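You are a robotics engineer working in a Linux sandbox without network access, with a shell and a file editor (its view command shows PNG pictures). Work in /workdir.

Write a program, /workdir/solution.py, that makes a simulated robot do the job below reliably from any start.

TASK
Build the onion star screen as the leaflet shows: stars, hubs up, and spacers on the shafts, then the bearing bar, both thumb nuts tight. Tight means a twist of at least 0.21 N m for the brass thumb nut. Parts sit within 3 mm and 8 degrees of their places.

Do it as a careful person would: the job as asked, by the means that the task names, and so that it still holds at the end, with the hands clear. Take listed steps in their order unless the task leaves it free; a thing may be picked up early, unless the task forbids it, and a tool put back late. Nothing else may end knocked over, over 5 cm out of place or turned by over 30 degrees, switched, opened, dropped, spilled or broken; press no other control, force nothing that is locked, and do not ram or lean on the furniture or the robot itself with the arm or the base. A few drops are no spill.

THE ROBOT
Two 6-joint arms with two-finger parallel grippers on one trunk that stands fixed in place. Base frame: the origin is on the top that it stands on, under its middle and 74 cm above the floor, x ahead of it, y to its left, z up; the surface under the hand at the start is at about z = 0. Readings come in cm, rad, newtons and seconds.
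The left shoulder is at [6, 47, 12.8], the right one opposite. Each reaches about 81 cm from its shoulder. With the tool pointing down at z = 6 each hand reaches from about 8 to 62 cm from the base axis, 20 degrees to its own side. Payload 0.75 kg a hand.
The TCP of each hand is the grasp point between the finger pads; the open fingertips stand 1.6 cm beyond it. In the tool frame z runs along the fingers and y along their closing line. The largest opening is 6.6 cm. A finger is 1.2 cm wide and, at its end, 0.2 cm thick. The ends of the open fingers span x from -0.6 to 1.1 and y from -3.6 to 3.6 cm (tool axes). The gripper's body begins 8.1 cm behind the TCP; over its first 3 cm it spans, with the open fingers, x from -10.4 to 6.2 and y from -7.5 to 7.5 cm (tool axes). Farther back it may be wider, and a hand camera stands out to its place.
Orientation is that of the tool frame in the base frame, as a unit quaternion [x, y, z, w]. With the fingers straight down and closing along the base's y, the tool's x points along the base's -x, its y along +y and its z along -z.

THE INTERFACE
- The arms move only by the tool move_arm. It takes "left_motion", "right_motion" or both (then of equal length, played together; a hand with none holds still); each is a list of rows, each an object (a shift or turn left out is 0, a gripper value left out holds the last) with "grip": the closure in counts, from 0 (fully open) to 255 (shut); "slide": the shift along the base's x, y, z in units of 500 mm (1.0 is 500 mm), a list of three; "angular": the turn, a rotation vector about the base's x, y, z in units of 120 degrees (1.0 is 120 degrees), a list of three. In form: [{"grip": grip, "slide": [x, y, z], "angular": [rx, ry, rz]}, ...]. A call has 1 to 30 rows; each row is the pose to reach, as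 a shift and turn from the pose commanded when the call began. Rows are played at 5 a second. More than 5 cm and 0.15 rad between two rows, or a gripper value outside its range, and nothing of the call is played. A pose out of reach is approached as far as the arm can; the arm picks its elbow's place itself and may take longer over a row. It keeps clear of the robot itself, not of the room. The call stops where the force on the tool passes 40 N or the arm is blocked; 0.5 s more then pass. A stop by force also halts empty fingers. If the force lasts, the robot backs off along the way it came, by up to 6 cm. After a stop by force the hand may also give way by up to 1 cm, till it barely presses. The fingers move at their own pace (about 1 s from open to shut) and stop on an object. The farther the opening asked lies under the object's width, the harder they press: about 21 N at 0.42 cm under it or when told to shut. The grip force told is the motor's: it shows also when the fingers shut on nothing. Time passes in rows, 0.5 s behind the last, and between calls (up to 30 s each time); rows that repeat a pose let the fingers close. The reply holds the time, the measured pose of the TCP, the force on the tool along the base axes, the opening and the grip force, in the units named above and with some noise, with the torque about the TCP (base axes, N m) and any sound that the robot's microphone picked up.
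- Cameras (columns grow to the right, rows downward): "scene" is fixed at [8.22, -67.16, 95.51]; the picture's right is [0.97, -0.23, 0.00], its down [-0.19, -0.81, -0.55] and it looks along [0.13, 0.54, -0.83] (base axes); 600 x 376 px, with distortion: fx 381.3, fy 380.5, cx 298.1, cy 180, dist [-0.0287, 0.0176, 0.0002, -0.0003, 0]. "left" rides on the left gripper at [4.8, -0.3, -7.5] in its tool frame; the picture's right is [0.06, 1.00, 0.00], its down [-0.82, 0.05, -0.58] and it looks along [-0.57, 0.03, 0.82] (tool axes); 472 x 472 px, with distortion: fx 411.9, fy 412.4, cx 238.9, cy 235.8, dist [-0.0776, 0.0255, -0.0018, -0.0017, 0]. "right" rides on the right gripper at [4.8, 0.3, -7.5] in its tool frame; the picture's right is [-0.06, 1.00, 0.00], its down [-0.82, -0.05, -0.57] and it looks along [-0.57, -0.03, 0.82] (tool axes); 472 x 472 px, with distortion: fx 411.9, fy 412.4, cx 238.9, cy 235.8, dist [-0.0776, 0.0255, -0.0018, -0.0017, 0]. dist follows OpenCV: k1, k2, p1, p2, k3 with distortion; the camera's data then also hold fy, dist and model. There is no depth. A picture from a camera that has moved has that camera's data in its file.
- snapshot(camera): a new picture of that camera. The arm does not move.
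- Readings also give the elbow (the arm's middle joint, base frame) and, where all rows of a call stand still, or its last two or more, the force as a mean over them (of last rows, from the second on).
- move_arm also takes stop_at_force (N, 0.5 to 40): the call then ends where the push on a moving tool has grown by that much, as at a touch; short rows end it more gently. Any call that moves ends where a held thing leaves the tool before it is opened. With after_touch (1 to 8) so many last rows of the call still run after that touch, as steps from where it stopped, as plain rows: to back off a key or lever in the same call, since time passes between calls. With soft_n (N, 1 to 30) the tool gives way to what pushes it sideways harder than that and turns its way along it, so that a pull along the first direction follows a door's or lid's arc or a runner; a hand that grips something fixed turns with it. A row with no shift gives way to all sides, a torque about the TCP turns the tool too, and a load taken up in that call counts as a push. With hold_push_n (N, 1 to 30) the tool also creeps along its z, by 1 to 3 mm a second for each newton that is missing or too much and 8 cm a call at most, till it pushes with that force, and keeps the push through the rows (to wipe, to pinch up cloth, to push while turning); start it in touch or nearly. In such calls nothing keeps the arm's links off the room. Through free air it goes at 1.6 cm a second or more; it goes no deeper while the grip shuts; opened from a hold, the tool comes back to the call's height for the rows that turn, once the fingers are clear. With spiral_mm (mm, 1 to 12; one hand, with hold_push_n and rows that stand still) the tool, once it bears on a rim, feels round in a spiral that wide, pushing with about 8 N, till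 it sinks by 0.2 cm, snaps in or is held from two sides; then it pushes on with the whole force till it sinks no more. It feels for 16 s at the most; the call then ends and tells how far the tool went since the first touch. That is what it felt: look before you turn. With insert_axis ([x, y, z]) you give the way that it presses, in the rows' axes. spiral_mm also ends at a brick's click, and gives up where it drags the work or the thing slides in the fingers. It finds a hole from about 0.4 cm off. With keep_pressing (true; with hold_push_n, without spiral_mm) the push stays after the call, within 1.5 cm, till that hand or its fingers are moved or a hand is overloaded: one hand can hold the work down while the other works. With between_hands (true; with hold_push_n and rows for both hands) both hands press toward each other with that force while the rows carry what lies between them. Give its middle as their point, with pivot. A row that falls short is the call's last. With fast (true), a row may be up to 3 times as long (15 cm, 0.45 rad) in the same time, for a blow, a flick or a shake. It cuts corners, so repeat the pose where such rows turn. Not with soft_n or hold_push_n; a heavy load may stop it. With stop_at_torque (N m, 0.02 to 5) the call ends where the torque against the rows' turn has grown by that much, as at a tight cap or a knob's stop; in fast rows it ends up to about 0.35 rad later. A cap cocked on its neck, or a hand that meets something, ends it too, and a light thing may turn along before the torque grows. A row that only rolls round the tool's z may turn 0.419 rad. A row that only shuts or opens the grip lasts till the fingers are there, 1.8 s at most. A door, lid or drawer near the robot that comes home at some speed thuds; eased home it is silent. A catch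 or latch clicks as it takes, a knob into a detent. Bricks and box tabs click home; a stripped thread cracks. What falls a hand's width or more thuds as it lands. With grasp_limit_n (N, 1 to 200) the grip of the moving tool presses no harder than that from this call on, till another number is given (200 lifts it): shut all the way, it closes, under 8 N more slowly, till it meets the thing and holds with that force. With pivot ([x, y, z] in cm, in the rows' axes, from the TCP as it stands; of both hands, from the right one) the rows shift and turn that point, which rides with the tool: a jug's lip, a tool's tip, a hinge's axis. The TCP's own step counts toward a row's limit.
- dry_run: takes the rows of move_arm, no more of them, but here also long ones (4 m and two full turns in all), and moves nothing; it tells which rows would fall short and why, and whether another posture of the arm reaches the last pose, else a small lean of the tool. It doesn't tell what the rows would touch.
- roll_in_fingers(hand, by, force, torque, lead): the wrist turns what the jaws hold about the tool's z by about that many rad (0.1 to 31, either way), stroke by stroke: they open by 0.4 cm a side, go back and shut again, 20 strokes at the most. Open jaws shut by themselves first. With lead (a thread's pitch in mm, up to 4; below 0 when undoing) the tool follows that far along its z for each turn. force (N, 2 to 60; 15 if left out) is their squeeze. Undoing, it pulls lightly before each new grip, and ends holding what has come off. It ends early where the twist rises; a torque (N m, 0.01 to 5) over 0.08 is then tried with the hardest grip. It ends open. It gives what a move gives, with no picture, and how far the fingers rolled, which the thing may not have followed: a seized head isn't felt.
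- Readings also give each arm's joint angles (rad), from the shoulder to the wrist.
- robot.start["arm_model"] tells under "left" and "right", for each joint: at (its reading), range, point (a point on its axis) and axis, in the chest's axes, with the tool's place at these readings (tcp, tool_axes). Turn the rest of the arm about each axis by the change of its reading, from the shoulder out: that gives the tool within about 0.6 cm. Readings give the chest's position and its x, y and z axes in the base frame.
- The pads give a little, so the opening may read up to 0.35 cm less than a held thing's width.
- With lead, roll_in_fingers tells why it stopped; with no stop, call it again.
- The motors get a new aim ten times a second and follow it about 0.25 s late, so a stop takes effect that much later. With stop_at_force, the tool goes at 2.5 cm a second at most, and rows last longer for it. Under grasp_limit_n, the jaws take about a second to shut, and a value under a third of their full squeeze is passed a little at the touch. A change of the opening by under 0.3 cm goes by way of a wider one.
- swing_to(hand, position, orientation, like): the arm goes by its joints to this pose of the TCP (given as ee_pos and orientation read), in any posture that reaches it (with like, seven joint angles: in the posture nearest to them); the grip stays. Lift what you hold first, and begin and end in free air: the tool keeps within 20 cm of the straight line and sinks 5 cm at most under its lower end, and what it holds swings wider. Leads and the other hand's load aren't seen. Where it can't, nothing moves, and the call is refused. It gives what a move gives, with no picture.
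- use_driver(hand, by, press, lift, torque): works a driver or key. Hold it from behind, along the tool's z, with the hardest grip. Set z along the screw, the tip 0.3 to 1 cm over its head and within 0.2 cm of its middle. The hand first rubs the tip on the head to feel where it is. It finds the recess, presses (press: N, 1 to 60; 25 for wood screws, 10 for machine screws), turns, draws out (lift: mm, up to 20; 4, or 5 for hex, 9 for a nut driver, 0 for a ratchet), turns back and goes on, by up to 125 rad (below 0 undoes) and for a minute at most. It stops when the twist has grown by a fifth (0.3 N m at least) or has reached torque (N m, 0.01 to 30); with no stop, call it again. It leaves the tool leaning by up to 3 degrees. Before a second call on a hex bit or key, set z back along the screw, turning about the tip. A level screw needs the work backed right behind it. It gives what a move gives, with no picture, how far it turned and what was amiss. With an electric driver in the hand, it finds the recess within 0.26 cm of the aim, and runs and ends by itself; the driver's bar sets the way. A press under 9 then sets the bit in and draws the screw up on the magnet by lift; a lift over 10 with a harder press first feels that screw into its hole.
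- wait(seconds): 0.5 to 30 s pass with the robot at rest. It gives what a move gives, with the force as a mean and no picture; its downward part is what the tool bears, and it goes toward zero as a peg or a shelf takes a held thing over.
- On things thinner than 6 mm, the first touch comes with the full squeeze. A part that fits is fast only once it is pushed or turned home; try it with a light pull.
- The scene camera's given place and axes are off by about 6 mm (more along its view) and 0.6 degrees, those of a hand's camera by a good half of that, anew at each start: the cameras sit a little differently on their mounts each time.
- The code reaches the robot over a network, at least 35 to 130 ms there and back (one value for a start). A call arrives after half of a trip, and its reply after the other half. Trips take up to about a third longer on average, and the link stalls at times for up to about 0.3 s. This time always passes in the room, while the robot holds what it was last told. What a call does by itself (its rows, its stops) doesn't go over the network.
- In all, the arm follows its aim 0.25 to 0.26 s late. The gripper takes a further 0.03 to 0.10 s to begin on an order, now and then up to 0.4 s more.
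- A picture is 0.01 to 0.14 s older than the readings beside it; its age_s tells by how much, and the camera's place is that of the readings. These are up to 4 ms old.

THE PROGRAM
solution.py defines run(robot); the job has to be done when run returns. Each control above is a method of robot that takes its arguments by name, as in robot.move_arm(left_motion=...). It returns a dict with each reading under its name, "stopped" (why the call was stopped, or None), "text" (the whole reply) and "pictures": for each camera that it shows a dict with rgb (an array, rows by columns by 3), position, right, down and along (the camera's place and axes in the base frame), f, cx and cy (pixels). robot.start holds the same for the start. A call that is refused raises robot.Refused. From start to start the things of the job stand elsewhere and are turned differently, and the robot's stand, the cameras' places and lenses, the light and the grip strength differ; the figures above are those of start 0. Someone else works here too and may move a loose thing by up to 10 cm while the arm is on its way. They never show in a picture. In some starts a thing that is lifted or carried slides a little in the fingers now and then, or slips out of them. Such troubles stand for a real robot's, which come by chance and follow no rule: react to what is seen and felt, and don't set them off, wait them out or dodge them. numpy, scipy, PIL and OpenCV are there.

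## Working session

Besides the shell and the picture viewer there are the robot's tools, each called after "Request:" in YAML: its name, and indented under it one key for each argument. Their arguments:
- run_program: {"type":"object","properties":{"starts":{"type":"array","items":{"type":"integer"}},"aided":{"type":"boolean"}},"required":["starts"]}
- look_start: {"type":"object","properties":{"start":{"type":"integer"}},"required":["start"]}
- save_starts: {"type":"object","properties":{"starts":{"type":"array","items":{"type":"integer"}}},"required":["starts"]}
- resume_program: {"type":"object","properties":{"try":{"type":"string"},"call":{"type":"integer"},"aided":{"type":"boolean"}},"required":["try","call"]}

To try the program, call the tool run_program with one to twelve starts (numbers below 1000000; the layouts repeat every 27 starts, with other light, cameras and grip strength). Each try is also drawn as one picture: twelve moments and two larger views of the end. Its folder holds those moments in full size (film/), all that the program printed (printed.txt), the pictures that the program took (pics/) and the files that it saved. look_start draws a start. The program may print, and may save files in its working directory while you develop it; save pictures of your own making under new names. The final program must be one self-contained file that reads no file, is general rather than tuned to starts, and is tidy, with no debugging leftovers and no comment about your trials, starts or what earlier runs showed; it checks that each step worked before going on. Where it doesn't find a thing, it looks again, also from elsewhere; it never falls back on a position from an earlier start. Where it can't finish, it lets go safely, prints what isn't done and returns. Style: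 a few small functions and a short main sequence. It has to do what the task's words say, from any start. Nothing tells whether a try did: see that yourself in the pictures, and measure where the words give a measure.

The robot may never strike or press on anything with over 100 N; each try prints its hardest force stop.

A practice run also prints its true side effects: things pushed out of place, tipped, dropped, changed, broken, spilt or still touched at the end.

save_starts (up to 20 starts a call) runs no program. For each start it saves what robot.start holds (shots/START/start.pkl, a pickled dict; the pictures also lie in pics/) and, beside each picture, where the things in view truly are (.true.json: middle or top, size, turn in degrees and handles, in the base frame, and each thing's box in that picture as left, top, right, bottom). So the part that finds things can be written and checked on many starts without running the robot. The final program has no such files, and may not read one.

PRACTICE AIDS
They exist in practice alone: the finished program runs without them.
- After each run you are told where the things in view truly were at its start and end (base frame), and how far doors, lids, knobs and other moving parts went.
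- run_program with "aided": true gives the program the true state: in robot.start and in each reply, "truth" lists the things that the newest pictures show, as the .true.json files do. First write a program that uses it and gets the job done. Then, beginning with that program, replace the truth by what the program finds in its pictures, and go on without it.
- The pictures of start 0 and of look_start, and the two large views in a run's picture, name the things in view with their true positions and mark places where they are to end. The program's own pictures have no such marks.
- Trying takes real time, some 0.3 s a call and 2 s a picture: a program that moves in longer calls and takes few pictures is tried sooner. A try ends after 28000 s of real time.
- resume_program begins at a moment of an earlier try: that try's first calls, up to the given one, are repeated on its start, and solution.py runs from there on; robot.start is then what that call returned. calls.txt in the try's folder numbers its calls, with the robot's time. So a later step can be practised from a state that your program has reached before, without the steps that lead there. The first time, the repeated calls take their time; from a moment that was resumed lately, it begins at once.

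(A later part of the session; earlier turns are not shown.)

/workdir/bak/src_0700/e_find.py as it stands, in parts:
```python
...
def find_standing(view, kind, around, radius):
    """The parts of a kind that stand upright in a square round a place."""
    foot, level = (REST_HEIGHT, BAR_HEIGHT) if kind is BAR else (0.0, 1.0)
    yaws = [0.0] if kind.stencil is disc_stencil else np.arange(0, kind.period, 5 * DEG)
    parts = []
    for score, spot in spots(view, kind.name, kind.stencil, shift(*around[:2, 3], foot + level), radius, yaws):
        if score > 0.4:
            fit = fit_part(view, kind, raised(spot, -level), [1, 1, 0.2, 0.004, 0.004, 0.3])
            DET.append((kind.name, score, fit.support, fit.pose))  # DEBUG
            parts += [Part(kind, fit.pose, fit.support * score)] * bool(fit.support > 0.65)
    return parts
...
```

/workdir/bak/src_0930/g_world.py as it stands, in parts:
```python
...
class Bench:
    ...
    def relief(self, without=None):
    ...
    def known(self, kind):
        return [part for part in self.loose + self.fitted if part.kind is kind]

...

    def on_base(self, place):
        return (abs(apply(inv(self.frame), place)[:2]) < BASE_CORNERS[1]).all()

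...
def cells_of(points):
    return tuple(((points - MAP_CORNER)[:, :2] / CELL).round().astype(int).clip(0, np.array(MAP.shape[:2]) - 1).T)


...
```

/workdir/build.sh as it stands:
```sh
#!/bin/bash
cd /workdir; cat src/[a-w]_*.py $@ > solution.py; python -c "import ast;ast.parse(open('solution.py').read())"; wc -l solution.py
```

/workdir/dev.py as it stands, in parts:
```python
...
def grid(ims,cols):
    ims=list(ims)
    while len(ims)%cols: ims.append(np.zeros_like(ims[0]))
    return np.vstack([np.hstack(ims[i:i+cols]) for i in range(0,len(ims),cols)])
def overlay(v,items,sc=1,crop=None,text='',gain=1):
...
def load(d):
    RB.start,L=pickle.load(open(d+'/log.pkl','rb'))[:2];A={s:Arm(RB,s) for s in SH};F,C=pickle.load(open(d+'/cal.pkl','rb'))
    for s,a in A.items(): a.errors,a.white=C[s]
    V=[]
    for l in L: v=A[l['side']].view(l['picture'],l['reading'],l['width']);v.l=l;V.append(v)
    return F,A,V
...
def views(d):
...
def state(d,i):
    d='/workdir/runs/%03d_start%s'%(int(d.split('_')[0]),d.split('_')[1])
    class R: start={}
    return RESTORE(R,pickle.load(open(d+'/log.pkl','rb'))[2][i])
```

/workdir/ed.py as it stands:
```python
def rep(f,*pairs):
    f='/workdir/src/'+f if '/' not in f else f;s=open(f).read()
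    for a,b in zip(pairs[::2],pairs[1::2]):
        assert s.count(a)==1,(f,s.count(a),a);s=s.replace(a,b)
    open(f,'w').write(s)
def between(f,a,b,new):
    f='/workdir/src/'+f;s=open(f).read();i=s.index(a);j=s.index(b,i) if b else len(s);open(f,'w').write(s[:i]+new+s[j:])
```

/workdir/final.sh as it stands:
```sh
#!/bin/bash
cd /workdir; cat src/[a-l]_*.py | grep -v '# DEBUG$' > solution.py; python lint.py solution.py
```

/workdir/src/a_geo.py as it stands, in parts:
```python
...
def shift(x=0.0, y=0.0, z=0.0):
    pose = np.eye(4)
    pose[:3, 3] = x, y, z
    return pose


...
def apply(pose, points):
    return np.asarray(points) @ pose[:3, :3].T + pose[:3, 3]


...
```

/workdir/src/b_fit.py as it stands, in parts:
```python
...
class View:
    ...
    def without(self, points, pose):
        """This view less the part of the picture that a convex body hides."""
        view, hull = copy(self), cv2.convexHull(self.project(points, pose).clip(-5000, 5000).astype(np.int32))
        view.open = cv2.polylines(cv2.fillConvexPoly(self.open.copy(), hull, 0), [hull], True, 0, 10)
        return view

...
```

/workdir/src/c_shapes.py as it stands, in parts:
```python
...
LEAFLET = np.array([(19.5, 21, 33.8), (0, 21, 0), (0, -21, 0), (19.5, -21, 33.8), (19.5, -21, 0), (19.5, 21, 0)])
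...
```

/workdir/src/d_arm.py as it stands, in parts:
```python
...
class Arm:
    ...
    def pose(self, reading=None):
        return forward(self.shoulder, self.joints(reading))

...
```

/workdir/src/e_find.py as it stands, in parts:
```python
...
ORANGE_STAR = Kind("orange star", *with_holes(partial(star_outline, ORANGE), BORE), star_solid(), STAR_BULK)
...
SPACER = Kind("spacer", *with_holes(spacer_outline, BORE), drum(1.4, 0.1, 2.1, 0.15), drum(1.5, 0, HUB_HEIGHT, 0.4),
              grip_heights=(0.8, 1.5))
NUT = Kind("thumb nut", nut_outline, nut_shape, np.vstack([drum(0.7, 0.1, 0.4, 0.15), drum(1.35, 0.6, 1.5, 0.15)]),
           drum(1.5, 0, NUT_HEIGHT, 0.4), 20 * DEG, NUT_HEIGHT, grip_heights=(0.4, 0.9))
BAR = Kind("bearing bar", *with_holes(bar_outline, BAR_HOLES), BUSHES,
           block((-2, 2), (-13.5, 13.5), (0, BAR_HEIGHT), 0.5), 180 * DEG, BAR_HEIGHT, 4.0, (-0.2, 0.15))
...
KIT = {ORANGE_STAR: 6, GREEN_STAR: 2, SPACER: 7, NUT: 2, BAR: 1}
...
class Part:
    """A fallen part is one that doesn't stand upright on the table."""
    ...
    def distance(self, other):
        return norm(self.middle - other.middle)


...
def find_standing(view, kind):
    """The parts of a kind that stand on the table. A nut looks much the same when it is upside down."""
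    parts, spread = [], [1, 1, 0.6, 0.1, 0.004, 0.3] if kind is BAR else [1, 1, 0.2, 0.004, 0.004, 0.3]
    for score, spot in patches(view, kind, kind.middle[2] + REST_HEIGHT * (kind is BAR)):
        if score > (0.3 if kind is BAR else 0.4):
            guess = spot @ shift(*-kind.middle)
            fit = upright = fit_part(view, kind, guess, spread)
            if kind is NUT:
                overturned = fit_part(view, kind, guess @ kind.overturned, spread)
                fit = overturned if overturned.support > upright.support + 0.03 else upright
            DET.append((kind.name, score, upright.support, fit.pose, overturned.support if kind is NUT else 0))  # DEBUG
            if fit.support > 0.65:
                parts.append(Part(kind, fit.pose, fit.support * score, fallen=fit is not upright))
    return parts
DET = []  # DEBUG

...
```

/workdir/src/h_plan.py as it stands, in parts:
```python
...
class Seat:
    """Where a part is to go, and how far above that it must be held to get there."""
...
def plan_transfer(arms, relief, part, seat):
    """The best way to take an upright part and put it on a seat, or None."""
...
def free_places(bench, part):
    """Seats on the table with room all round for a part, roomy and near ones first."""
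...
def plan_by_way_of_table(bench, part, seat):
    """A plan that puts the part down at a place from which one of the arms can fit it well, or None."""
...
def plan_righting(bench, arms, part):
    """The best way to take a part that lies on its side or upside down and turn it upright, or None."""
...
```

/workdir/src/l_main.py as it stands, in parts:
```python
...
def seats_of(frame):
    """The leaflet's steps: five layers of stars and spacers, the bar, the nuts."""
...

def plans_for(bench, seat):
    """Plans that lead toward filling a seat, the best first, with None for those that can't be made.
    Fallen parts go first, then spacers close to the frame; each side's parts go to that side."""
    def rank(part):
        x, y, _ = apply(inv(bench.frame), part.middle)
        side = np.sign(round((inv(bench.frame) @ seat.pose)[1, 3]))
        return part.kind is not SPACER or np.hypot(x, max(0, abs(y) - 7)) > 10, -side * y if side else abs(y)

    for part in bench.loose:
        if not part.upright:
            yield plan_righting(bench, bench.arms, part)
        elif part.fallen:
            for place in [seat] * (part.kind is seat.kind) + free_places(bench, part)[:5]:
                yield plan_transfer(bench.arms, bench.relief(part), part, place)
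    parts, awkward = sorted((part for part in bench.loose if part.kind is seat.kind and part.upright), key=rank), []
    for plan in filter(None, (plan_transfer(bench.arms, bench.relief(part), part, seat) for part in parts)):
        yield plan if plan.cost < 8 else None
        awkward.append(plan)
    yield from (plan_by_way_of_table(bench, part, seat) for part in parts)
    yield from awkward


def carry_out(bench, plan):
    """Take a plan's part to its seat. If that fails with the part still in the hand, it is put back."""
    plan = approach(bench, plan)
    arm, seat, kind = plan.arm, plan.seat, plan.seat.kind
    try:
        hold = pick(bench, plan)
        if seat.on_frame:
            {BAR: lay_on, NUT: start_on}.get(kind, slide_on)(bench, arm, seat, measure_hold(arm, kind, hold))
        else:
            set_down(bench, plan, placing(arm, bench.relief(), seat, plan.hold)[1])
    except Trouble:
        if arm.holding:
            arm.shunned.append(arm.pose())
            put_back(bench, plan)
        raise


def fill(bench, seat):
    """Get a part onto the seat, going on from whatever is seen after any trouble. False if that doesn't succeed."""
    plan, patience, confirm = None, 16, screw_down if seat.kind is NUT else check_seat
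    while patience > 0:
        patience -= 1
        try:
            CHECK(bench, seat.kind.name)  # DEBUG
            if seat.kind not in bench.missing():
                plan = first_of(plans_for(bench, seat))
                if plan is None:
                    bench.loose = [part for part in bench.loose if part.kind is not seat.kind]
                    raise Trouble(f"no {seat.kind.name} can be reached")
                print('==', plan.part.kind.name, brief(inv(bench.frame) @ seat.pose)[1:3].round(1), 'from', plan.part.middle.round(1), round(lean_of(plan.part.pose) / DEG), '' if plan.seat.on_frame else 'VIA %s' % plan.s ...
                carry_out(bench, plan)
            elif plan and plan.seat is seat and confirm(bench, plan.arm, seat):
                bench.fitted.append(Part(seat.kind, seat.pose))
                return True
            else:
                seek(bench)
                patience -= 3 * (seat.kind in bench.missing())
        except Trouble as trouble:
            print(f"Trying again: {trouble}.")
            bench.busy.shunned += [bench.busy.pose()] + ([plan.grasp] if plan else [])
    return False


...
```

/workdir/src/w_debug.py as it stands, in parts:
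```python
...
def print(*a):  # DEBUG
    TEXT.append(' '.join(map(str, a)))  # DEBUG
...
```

```bash
cd /workdir && export OMP_NUM_THREADS=1 && python - <<'EOF'
from dev import *
C=pickle.load(open('runs/032_start48/log.pkl','rb'))[2]
print([(i,round(p['pose'][1,3],1),round(p['support'],2)) for i,c in enumerate(C[:28:3]) for p in c['bench']['loose'] if 'bar' in p['kind']])
V=views('32_48');b=state('32_48',0);ims=[]
for i in range(106):
    v=V[i]
    if v.l['tag'] not in('survey','look_at'): continue
    DET.clear();ps=find_standing(v.without(LEAFLET,b.leaflet),BAR)
    if any(abs(p.pose[1,3]-19.5)>2 for p in ps) or (i<30 and DET):
        print(i+1,v.l['tag'],round(v.camera[2,2],2),[(round(float(d[1]),2),round(float(d[2]),2),d[3][:2,3].round(1).tolist()) for d in DET if d[2]>.5])
        if any(abs(p.pose[1,3]-19.5)>2 for p in ps): ims.append(overlay(v,[(BAR.shape,p.pose) for p in ps],text=str(i+1)))
cv2.imwrite('view/a.png',grid(ims[:3],3))
EOF
```

```text
[(0, np.float64(13.6), np.float64(0.4)), (1, np.float64(13.6), np.float64(0.4)), (2, np.float64(13.6), np.float64(0.4)), (3, np.float64(13.6), np.float64(0.4)), (4, np.float64(13.6), np.float64(0.4)), (5, np.float64(13.6), np.float64(0.4)), (6, np.float64(13.6), np.float64(0.4)), (7, np.float64(13.6), np.float64(0.4)), (8, np.float64(13.6), np.float64(0.4)), (9, np.float64(13.6), np.float64(0.4))]
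1 survey -0.89 [(0.33, 0.65, [44.7, 13.7]), (0.3, 0.82, [44.2, 19.6])]
3 survey -0.71 []
4 survey -0.58 []
5 survey -0.58 [(0.59, 0.96, [44.6, 19.8]), (0.58, 0.68, [44.5, 13.9]), (0.35, 0.54, [47.5, 14.2])]
6 survey -0.99 [(0.56, 0.66, [44.7, 13.7]), (0.55, 0.98, [44.7, 19.6]), (0.32, 0.88, [44.7, 25.5])]
7 survey -0.78 [(0.82, 0.97, [44.8, 19.6]), (0.61, 0.92, [44.8, 25.5]), (0.53, 0.71, [44.7, 13.7])]
8 survey -0.72 []
10 survey -0.99 [(0.32, 0.96, [44.4, 13.6]), (0.31, 0.97, [44.5, 19.5])]
11 survey -0.95 [(0.82, 0.96, [44.5, 19.6]), (0.56, 0.69, [44.6, 25.5]), (0.56, 0.69, [44.4, 13.8])]
12 survey -0.83 [(0.71, 0.96, [44.7, 19.8]), (0.58, 0.68, [44.5, 13.8]), (0.45, 0.92, [44.7, 25.6])]
13 survey -0.78 [(0.75, 0.94, [44.5, 19.8]), (0.54, 0.82, [44.4, 13.9]), (0.48, 0.74, [44.6, 25.6]), (0.33, 0.57, [50.1, 11.4]), (0.31, 0.54, [39.1, 11.6])]
16 survey -0.89 [(0.85, 0.97, [44.7, 19.5]), (0.57, 0.71, [44.6, 13.6]), (0.55, 0.8, [44.7, 25.4]), (0.3, 0.53, [44.6, 7.7])]
18 survey -0.79 []
19 survey -0.45 []
20 survey -0.45 [(0.43, 0.94, [44.6, 19.1]), (0.32, 0.72, [44.5, 13.1])]
23 survey -0.72 [(0.75, 0.97, [44.7, 19.5]), (0.52, 0.7, [44.6, 13.6]), (0.47, 0.71, [44.8, 25.4])]
24 survey -0.93 []
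25 survey -0.97 []
28 survey -0.82 []
29 survey -0.92 []
30 survey -0.98 []
75 look_at -0.48 [(0.49, 0.89, [44.8, 19.6]), (0.33, 0.71, [44.8, 13.8]), (0.32, 0.66, [44.7, 25.5])]
99 look_at -0.47 [(0.62, 0.95, [44.8, 19.7]), (0.41, 0.69, [44.8, 25.6]), (0.39, 0.72, [44.7, 13.8])]
105 look_at -0.48 [(0.53, 0.96, [44.7, 19.6]), (0.35, 0.71, [44.8, 25.6]), (0.34, 0.72, [44.7, 13.8])]
```

View /workdir/view/a.png

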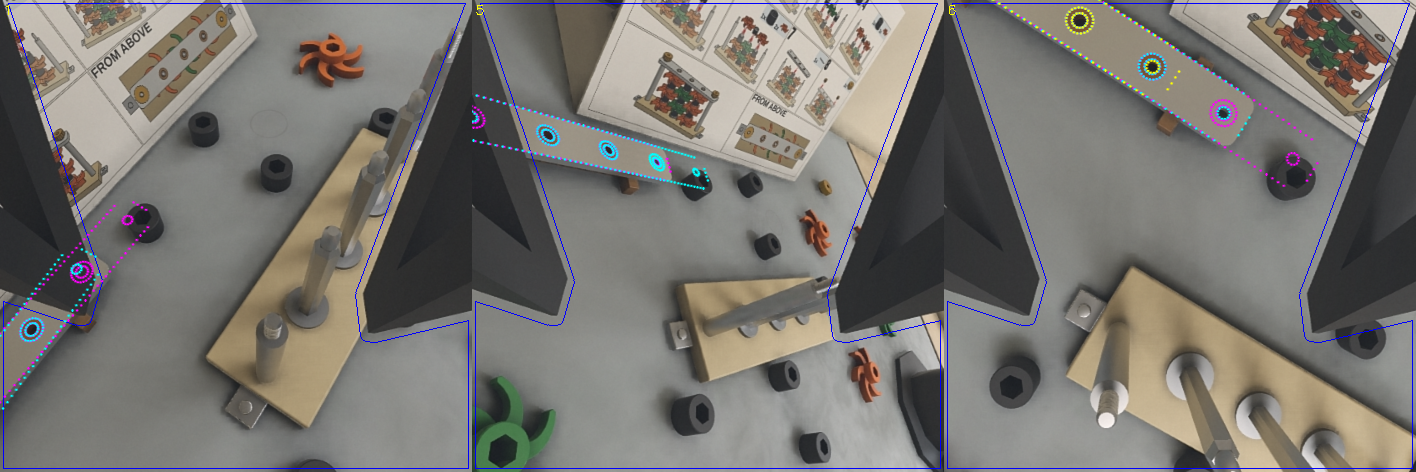

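```bash
cd /workdir && export OMP_NUM_THREADS=1 && python - <<'EOF'
from ed import *
rep('e_find.py','''    """The parts of a kind that stand on the table. A nut looks much the same when it is upside down."""
''','''    """The parts of a kind that stand on the table. A nut looks much the same when it is upside down,
    and the bar when it is shifted by one bush."""
''','if score > (0.3 if kind is BAR else 0.4):','if score > 0.4:',
'''    return parts
DET''','''    return sorted(parts, key=lambda part: -part.support)[:KIT[kind]]
DET''')
between('l_main.py','def plans_for','def carry_out','''def plans_aside(bench, part):
    return (plan_transfer(bench.arms, bench.relief(part), part, place) for place in free_places(bench, part)[:5])


def rank(bench, seat, part):
    """Spacers close to the frame go first, while the stacks are low; each side's parts go to that side."""
    x, y, _ = apply(inv(bench.frame), part.middle)
    side = np.sign(round((inv(bench.frame) @ seat.pose)[1, 3]))
    return part.kind is not SPACER or np.hypot(x, max(0, abs(y) - 7)) > 10, -side * y if side else abs(y)


def plans_for(bench, seat):
    """Plans that lead toward filling a seat, the best first, with None for those that can't be made.
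    Fallen parts are seen to first; as a last resort, the neighbours of a needed part are put aside."""
    for part in bench.loose:
        if not part.upright:
            yield plan_righting(bench, bench.arms, part)
        elif part.fallen:
            yield plan_transfer(bench.arms, bench.relief(part), part, seat) if part.kind is seat.kind else None
            yield from plans_aside(bench, part)
    parts, awkward = [part for part in bench.loose if part.kind is seat.kind and part.upright], []
    parts.sort(key=partial(rank, bench, seat))
    for plan in filter(None, (plan_transfer(bench.arms, bench.relief(part), part, seat) for part in parts)):
        yield plan if plan.cost < 8 else None
        awkward.append(plan)
    yield from (plan_by_way_of_table(bench, part, seat) for part in parts)
    yield from awkward
    for part, other in sorted(itertools.permutations(bench.loose, 2), key=lambda pair: Part.distance(*pair)):
        if part.kind is seat.kind and other.kind is not BAR and other.upright and other.distance(part) < 9:
            yield from plans_aside(bench, other)


''')
rep('l_main.py','''                    bench.loose = [part for part in bench.loose if part.kind is not seat.kind]
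''','''                    bench.forget_around(seat.kind)
''')
rep('g_world.py','''    def on_base(self''','''    def forget_around(self, kind):
        """Have the loose parts of a kind and their neighbours looked for anew."""
        needed = [part for part in self.loose if part.kind is kind]
        self.loose = [other for other in self.loose if all(other.distance(part) > 15 for part in needed)]
        for part in needed:
            self.busy.parted_at = part.pose

    def on_base(self''')
EOF
cat t12.py; cat > t18.py <<'EOF'
from dev import *
b=state(sys.argv[1],0);seats=seats_of(b.frame);bar=b.known(BAR)[0];bar.pose=b.bar_rest=shift(b.frame[0,3]+17,b.frame[1,3]+25.5,1.4)
kind,n={'s':(SPACER,12),'n':(NUT,17),'o':(ORANGE_STAR,14)}[sys.argv[2]]
b.fitted=[Part(s.kind,s.pose) for s in seats[:n]];seat=seats[n];b.loose=[bar] if n<15 else [];base=list(b.loose);r0=b.relief()
print(kind.name,b.frame[:2,3]);pl=[Seat(kind,shift(x,y),1.5,False) for x,y in((22,30),(30,-30))]
for x in range(66,-1,-2):
    row=''
    for y in range(54,-55,-2):
        p=Part(kind,shift(x,y));pts=apply(p.pose,kind.bulk*[.8,.8,1])
        if r0.widened[.4][cells_of(pts)].max()>0: row+='#';continue
        row+='.' if any(plan_transfer([a],r0,p,s) for a,s in sorted(zip(b.arms,pl),key=lambda t:-t[0].sign*y)) else 'X'
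    print('%2d'%x,row,flush=True)
EOF
time (python t18.py 32_48 s > /tmp/m1.txt & python t18.py 32_50 n > /tmp/m2.txt; wait); paste /tmp/m1.txt /tmp/m2.txt
```

```text
# replay surveys offline
from dev import *
def replay(d):
    V=views(d);arms=list(V.arms.values());shots=[];over=[]
    for i in range(30):
        v=V[i];(shots if i%15<8 else over).append((v.arm,v))
    for a in arms: a.errors=np.zeros(18)
    F=calibrate(arms,shots)
    vs=[a.view(v.picture,v.reading,v.width) for a,v in over+shots]
    b=Bench(arms,F,find_leaflet([v for v in vs[:14] if 33<v.camera[0,3]<41]));DET.clear();t=time.time()
    for v,k in itertools.product([v for v in vs if v.camera[2,2]<-.75],KIT): b.search(v,k)
    T=truth(int(d.split('_')[1]));C=np.array([t['centre'] for t in T])
    print(d,[len(b.known(k)) for k in KIT],'fallen',sum(p.fallen for p in b.loose),'worst',np.sort([norm(C-p.middle,axis=1).min() for p in b.loose])[-3:].round(2),'minsup %.2f'%min(p.support for p in b.loose),'nut flip-up',np.sort([x[4]-x[2] for x in DET if x[0]==NUT.name and max(x[2],x[4])>.65])[-3:].round(2),'%.0fs'%(time.time()-t))
    return b
if __name__=='__main__':
    for d in sys.argv[1:]: replay(d)
spacer [27.548 -5.708]	thumb nut [32.344  4.356]
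66 ...................#######################.............	66 ..............######################...................
64 ...................#######################.............	64 ..............######################...................
62 ...................#######################.............	62 ..............######################...................
60 ...................#######################.............	60 ..............######################...................
58 ...................#######################.............	58 ..............######################...................
56 ...................#######################.............	56 ..............######################...................
54 ...................#######################.............	54 ........#.....######################...................
52 ...................#######################.............	52 .......##.......##.....................................
50 ...................#######################.............	50 .......##.......##.....................................
48 ..........###############################..............	48 .......##.......##.....................................
46 ..........###############..............................	46 .......##.......##.....................................
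44 ..........###############..............................	44 .......................................................
42 ..........###############..............................	42 .......................................................
40 .............#.......##................................	40 .......................................................
38 .......................................................	38 ..................###############......................
36 .......................................................	36 ..................###############......................
34 .......................................................	34 .................#################.....................
32 .......................###############.................	32 .................#################.....................
30 ......................#################................	30 .................#################.....................
28 ......................#################................	28 ..................###############......................
26 ......................#################................	26 .......................................................
24 .......................###############.................	24 .......................................................
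22 .......................###############.................	22 .......................................................
20 .......................................................	20 .......................................................
18 XX####...........................................####XX	18 XX####...........................................####XX
16 ########.......................................########	16 ########.......................................########
14 #########X....................................#########	14 #########.....................................#########
12 ##########...................................##########	12 ##########...................................##########
10 ##########X..................................##########	10 ##########...................................##########
 8 ##########X..................................##########	 8 ##########X..................................##########
 6 ##########X...............###................##########	 6 ##########X...............###................##########
 4 ##########X..............#####...............##########	 4 ##########X..............#####...............##########
 2 ##########X.............#######..............##########	 2 ##########..............#######..............##########
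 0 ##########..............#######..............##########	 0 ##########..............#######..............##########
real	2m57.450s
user	4m53.132s
sys	0m0.228s
```

```bash
cd /workdir && export OMP_NUM_THREADS=1 && sed -i "s/'worst',np.sort/'bar %.1f %.2f'%(norm(C-b.known(BAR)[0].middle,axis=1).min(),b.known(BAR)[0].support),len(C),'worst',np.sort/" t12.py && (python t12.py $(for s in $(seq 27 38); do echo 31_$s; done) > /tmp/a.txt & python t12.py $(for s in $(seq 39 50); do echo 32_$s; done) > /tmp/b.txt; wait); cat /tmp/a.txt /tmp/b.txt | sed 's/\[6, 2, 7, 2, 1\]/ok/'; python - <<'EOF'
from dev import *
for s in (50,):
    M=pickle.load(open(f'runs/032_start{s}/log.pkl','rb'))[3]
    for i,m in enumerate(M):
        if m['tag'][1:]==['let_go','pick'] and m['tag'][0]=='grip':
            for a in M[i-3:i+1]: r=a['reply'];print(s,a['tag'],r['time'],r['width'],r['grasp_force'],r['ee_pos'],r['stopped'])
EOF
grep -v KEY runs/032_start50/log.txt | grep -B6 -A12 "doesn't come up" | cut -c1-120
```

```text
cal [32.31 -5.86] 0.41 misses [2.5 3.6 3.6 3.7] 16
31_27 ok fallen 0 bar 0.5 0.76 16 worst [ 0.77  6.79 11.8 ] minsup 0.71 nut flip-up [-0.18 -0.15 -0.11] 24s
cal [32.5   4.39] 0.25 misses [2.7 3.2 3.5 3.6] 16
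31_28 ok fallen 0 bar 0.6 0.72 16 worst [ 0.94  5.48 10.78] minsup 0.53 nut flip-up [-0.16 -0.09  0.22] 20s
cal [32.41 -6.07] -0.05 misses [1.8 2.7 2.8 2.9] 16
31_29 ok fallen 0 bar 0.4 0.69 16 worst [0.71 7.94 8.78] minsup 0.61 nut flip-up [-0.12 -0.11 -0.03] 20s
cal [32.18 -6.03] -0.07 misses [1.6 2.2 2.2 2.3] 16
31_30 ok fallen 0 bar 0.4 0.76 16 worst [0.74 9.38 9.45] minsup 0.69 nut flip-up [-0.22 -0.22 -0.2 ] 19s
cal [32.75  3.73] -0.12 misses [1.6 2.3 2.5 3.8] 16
31_31 ok fallen 0 bar 0.6 0.85 16 worst [0.96 5.27 9.67] minsup 0.61 nut flip-up [-0.16 -0.13 -0.13] 21s
cal [32.01  4.16] 0.67 misses [2.6 3.2 3.2 3.7] 16
31_32 ok fallen 0 bar 1.2 0.65 16 worst [1.18 8.04 9.31] minsup 0.63 nut flip-up [-0.1  -0.09 -0.05] 25s
cal [32.97 -6.13] 0.39 misses [1.5 2.3 3.2 3.2] 16
31_33 ok fallen 0 bar 0.2 0.69 16 worst [ 1.03  8.49 11.55] minsup 0.65 nut flip-up [-0.19 -0.17 -0.11] 20s
cal [27.3   4.03] -0.14 misses [2.7 3.5 3.6 3.8] 16
31_34 ok fallen 0 bar 0.5 0.62 16 worst [ 0.8  10.34 20.21] minsup 0.60 nut flip-up [-0.1  -0.08 -0.01] 22s
cal [32.31 -6.29] -0.36 misses [1.3 1.9 2.3 2.9] 16
31_35 ok fallen 0 bar 0.5 0.75 16 worst [ 0.69  7.93 10.76] minsup 0.68 nut flip-up [-0.21 -0.17 -0.07] 20s
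cal [32.63  3.43] -0.91 misses [2.6 3.4 3.5 4.2] 16
31_36 ok fallen 0 bar 1.0 0.81 16 worst [ 1.45  9.45 16.9 ] minsup 0.61 nut flip-up [-0.1  -0.09 -0.06] 19s
cal [27.14  4.15] 1.17 misses [2.5 3.1 3.9 5.4] 16
31_37 ok fallen 0 bar 0.9 0.65 16 worst [1.1  7.15 8.88] minsup 0.64 nut flip-up [-0.13 -0.09  0.05] 19s
cal [32.51 -1.39] -0.59 misses [1.4 2.3 2.4 3.3] 16
31_38 ok fallen 0 bar 0.6 0.84 16 worst [ 0.87  7.24 14.15] minsup 0.61 nut flip-up [-0.15 -0.13 -0.09] 20s
cal [31.93  3.72] -0.32 misses [1.8 2.3 2.4 2.9] 16
32_39 ok fallen 0 bar 0.6 0.85 15 worst [12.49 13.79 19.32] minsup 0.59 nut flip-up [-0.19 -0.19 -0.16] 25s
cal [33.17 -0.61] 0.55 misses [1.5 2.7 2.8 2.9] 16
32_40 ok fallen 0 bar 0.5 0.74 16 worst [1.23 6.24 7.98] minsup 0.63 nut flip-up [-0.22 -0.21 -0.17] 18s
cal [32.83 -5.82] 0.45 misses [2.2 3.1 3.3 4.5] 16
32_41 ok fallen 0 bar 0.1 0.68 16 worst [ 1.06  8.99 11.58] minsup 0.54 nut flip-up [-0.11 -0.06 -0.01] 21s
cal [31.88 -6.16] -0.11 misses [2.9 3.4 4.4 4.6] 16
32_42 ok fallen 0 bar 0.8 0.57 16 worst [ 1.03  8.11 20.44] minsup 0.52 nut flip-up [-0.21 -0.21  0.  ] 19s
cal [32.3   4.09] -0.21 misses [2.4 3.6 3.9 4.5] 16
32_43 ok fallen 0 bar 0.1 0.67 16 worst [0.63 6.9  8.01] minsup 0.61 nut flip-up [-0.18 -0.14 -0.09] 21s
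cal [32.05 -5.56] 0.51 misses [2.8 3.9 4.2 4.5] 16
32_44 ok fallen 0 bar 0.9 0.82 16 worst [ 0.92  9.75 11.41] minsup 0.58 nut flip-up [-0.22 -0.18  0.05] 27s
cal [32.34 -6.17] -0.26 misses [1.5 2.2 2.3 2.4] 16
32_45 ok fallen 0 bar 0.7 0.70 16 worst [ 0.69 13.28 17.54] minsup 0.55 nut flip-up [-0.19 -0.18 -0.18] 21s
cal [32.48 -5.73] 0.71 misses [1.8 2.6 2.7 3.1] 16
32_46 ok fallen 0 bar 0.6 0.77 16 worst [ 0.83 15.53 16.29] minsup 0.58 nut flip-up [-0.19 -0.17 -0.08] 23s
cal [27.84  3.64] -0.23 misses [2.2 2.9 3.1 4.5] 16
32_47 ok fallen 0 bar 0.9 0.71 16 worst [1.01 7.6  7.63] minsup 0.69 nut flip-up [-0.1  -0.1  -0.02] 23s
cal [27.55 -5.71] -0.48 misses [1.8 3.4 3.9 5. ] 16
32_48 ok fallen 0 bar 0.2 0.83 16 worst [ 0.7   9.53 14.6 ] minsup 0.62 nut flip-up [-0.24 -0.2  -0.19] 20s
cal [26.8  -6.01] 0.7 misses [2.1 4.  4.3 4.5] 16
32_49 ok fallen 0 bar 1.1 0.79 16 worst [1.18 6.95 9.  ] minsup 0.66 nut flip-up [-0.2  -0.12  0.01] 19s
cal [32.34  4.36] 0.31 misses [2.6 3.7 3.8 4.7] 16
32_50 ok fallen 0 bar 0.7 0.78 16 worst [0.86 6.43 7.24] minsup 0.68 nut flip-up [-0.15 -0.12 -0.11] 20s
50 ['move', 'reach_down', 'pick'] 699.2 4.19 0.0 [33.3, -14.79, 2.1] None
50 ['grip', 'pick', 'carry_out'] 701.0 2.81 30.0 [33.26, -14.8, 2.07] None
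50 ['move', 'pick', 'carry_out'] 703.5 2.94 0.1 [33.15, -14.75, 5.13] None
50 ['grip', 'let_go', 'pick'] 706.0 3.83 0.0 [33.18, -14.76, 5.15] None
== spacer [ 0.  10.6] from [ 33.3 -13.8   1. ] 0  t 686.5
  [103] inspect [33.27, -13.59, -0.08, 0.0, -0.0, 4.6] moved [-0.01, 0.23, 0.03] 0.84
  [103] plan right 0.65 heading 54.56 tilt 20.04 to lean 0.0
  [103] settle 1 [[0.08, -0.01, 0.17]]
  [104] pre [0.01, -0.01, 0.03, 0.1, 0.0, 0.2] 0.99
  [104] down [0.0, -0.0, -0.07] [1.0, 2.2, 3.9]
Trying again: the spacer doesn't come up with the fingers.
CHECK 25 spacer call 378
  [105] seated [-0.04, -0.02, -0.12, 0.0, 0.0, -0.0] 0.32 0.019999999552965164
  [106] seated [-0.06, 0.02, -0.01, 0.0, 0.0, -0.0] 0.33 0.009999999776482582
  [107] seated [-0.01, -0.03, 0.06, -0.0, 0.1, 0.0] 0.32 0.029999999329447746
  [108] seek right missing []
CHECK 26 spacer call 386
== spacer [ 0.  10.6] from [ 32.9 -14.5   0.9] 0  t 719.4
  [109] inspect [32.79, -14.56, -0.13, -0.0, -0.0, 10.3] moved [-0.08, -0.09, 0.08] 0.85
  [109] plan right 0.99 heading 80.34 tilt 25.0 to lean 0.0
  [109] settle 1 [[0.02, -0.06, 0.12]]
  [110] pre [-0.03, 0.03, 0.07, 0.1, 0.0, 0.3] 0.98
  [110] down [0.01, -0.15, 0.13] [1.5, 0.9, 3.4]
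```

```bash
cd /workdir && ./final.sh && ./build.sh
```

```text
unused local bar_outline ['_eye']
unused []
undefined set()
1573 lines 156 functions
1653 solution.py
```

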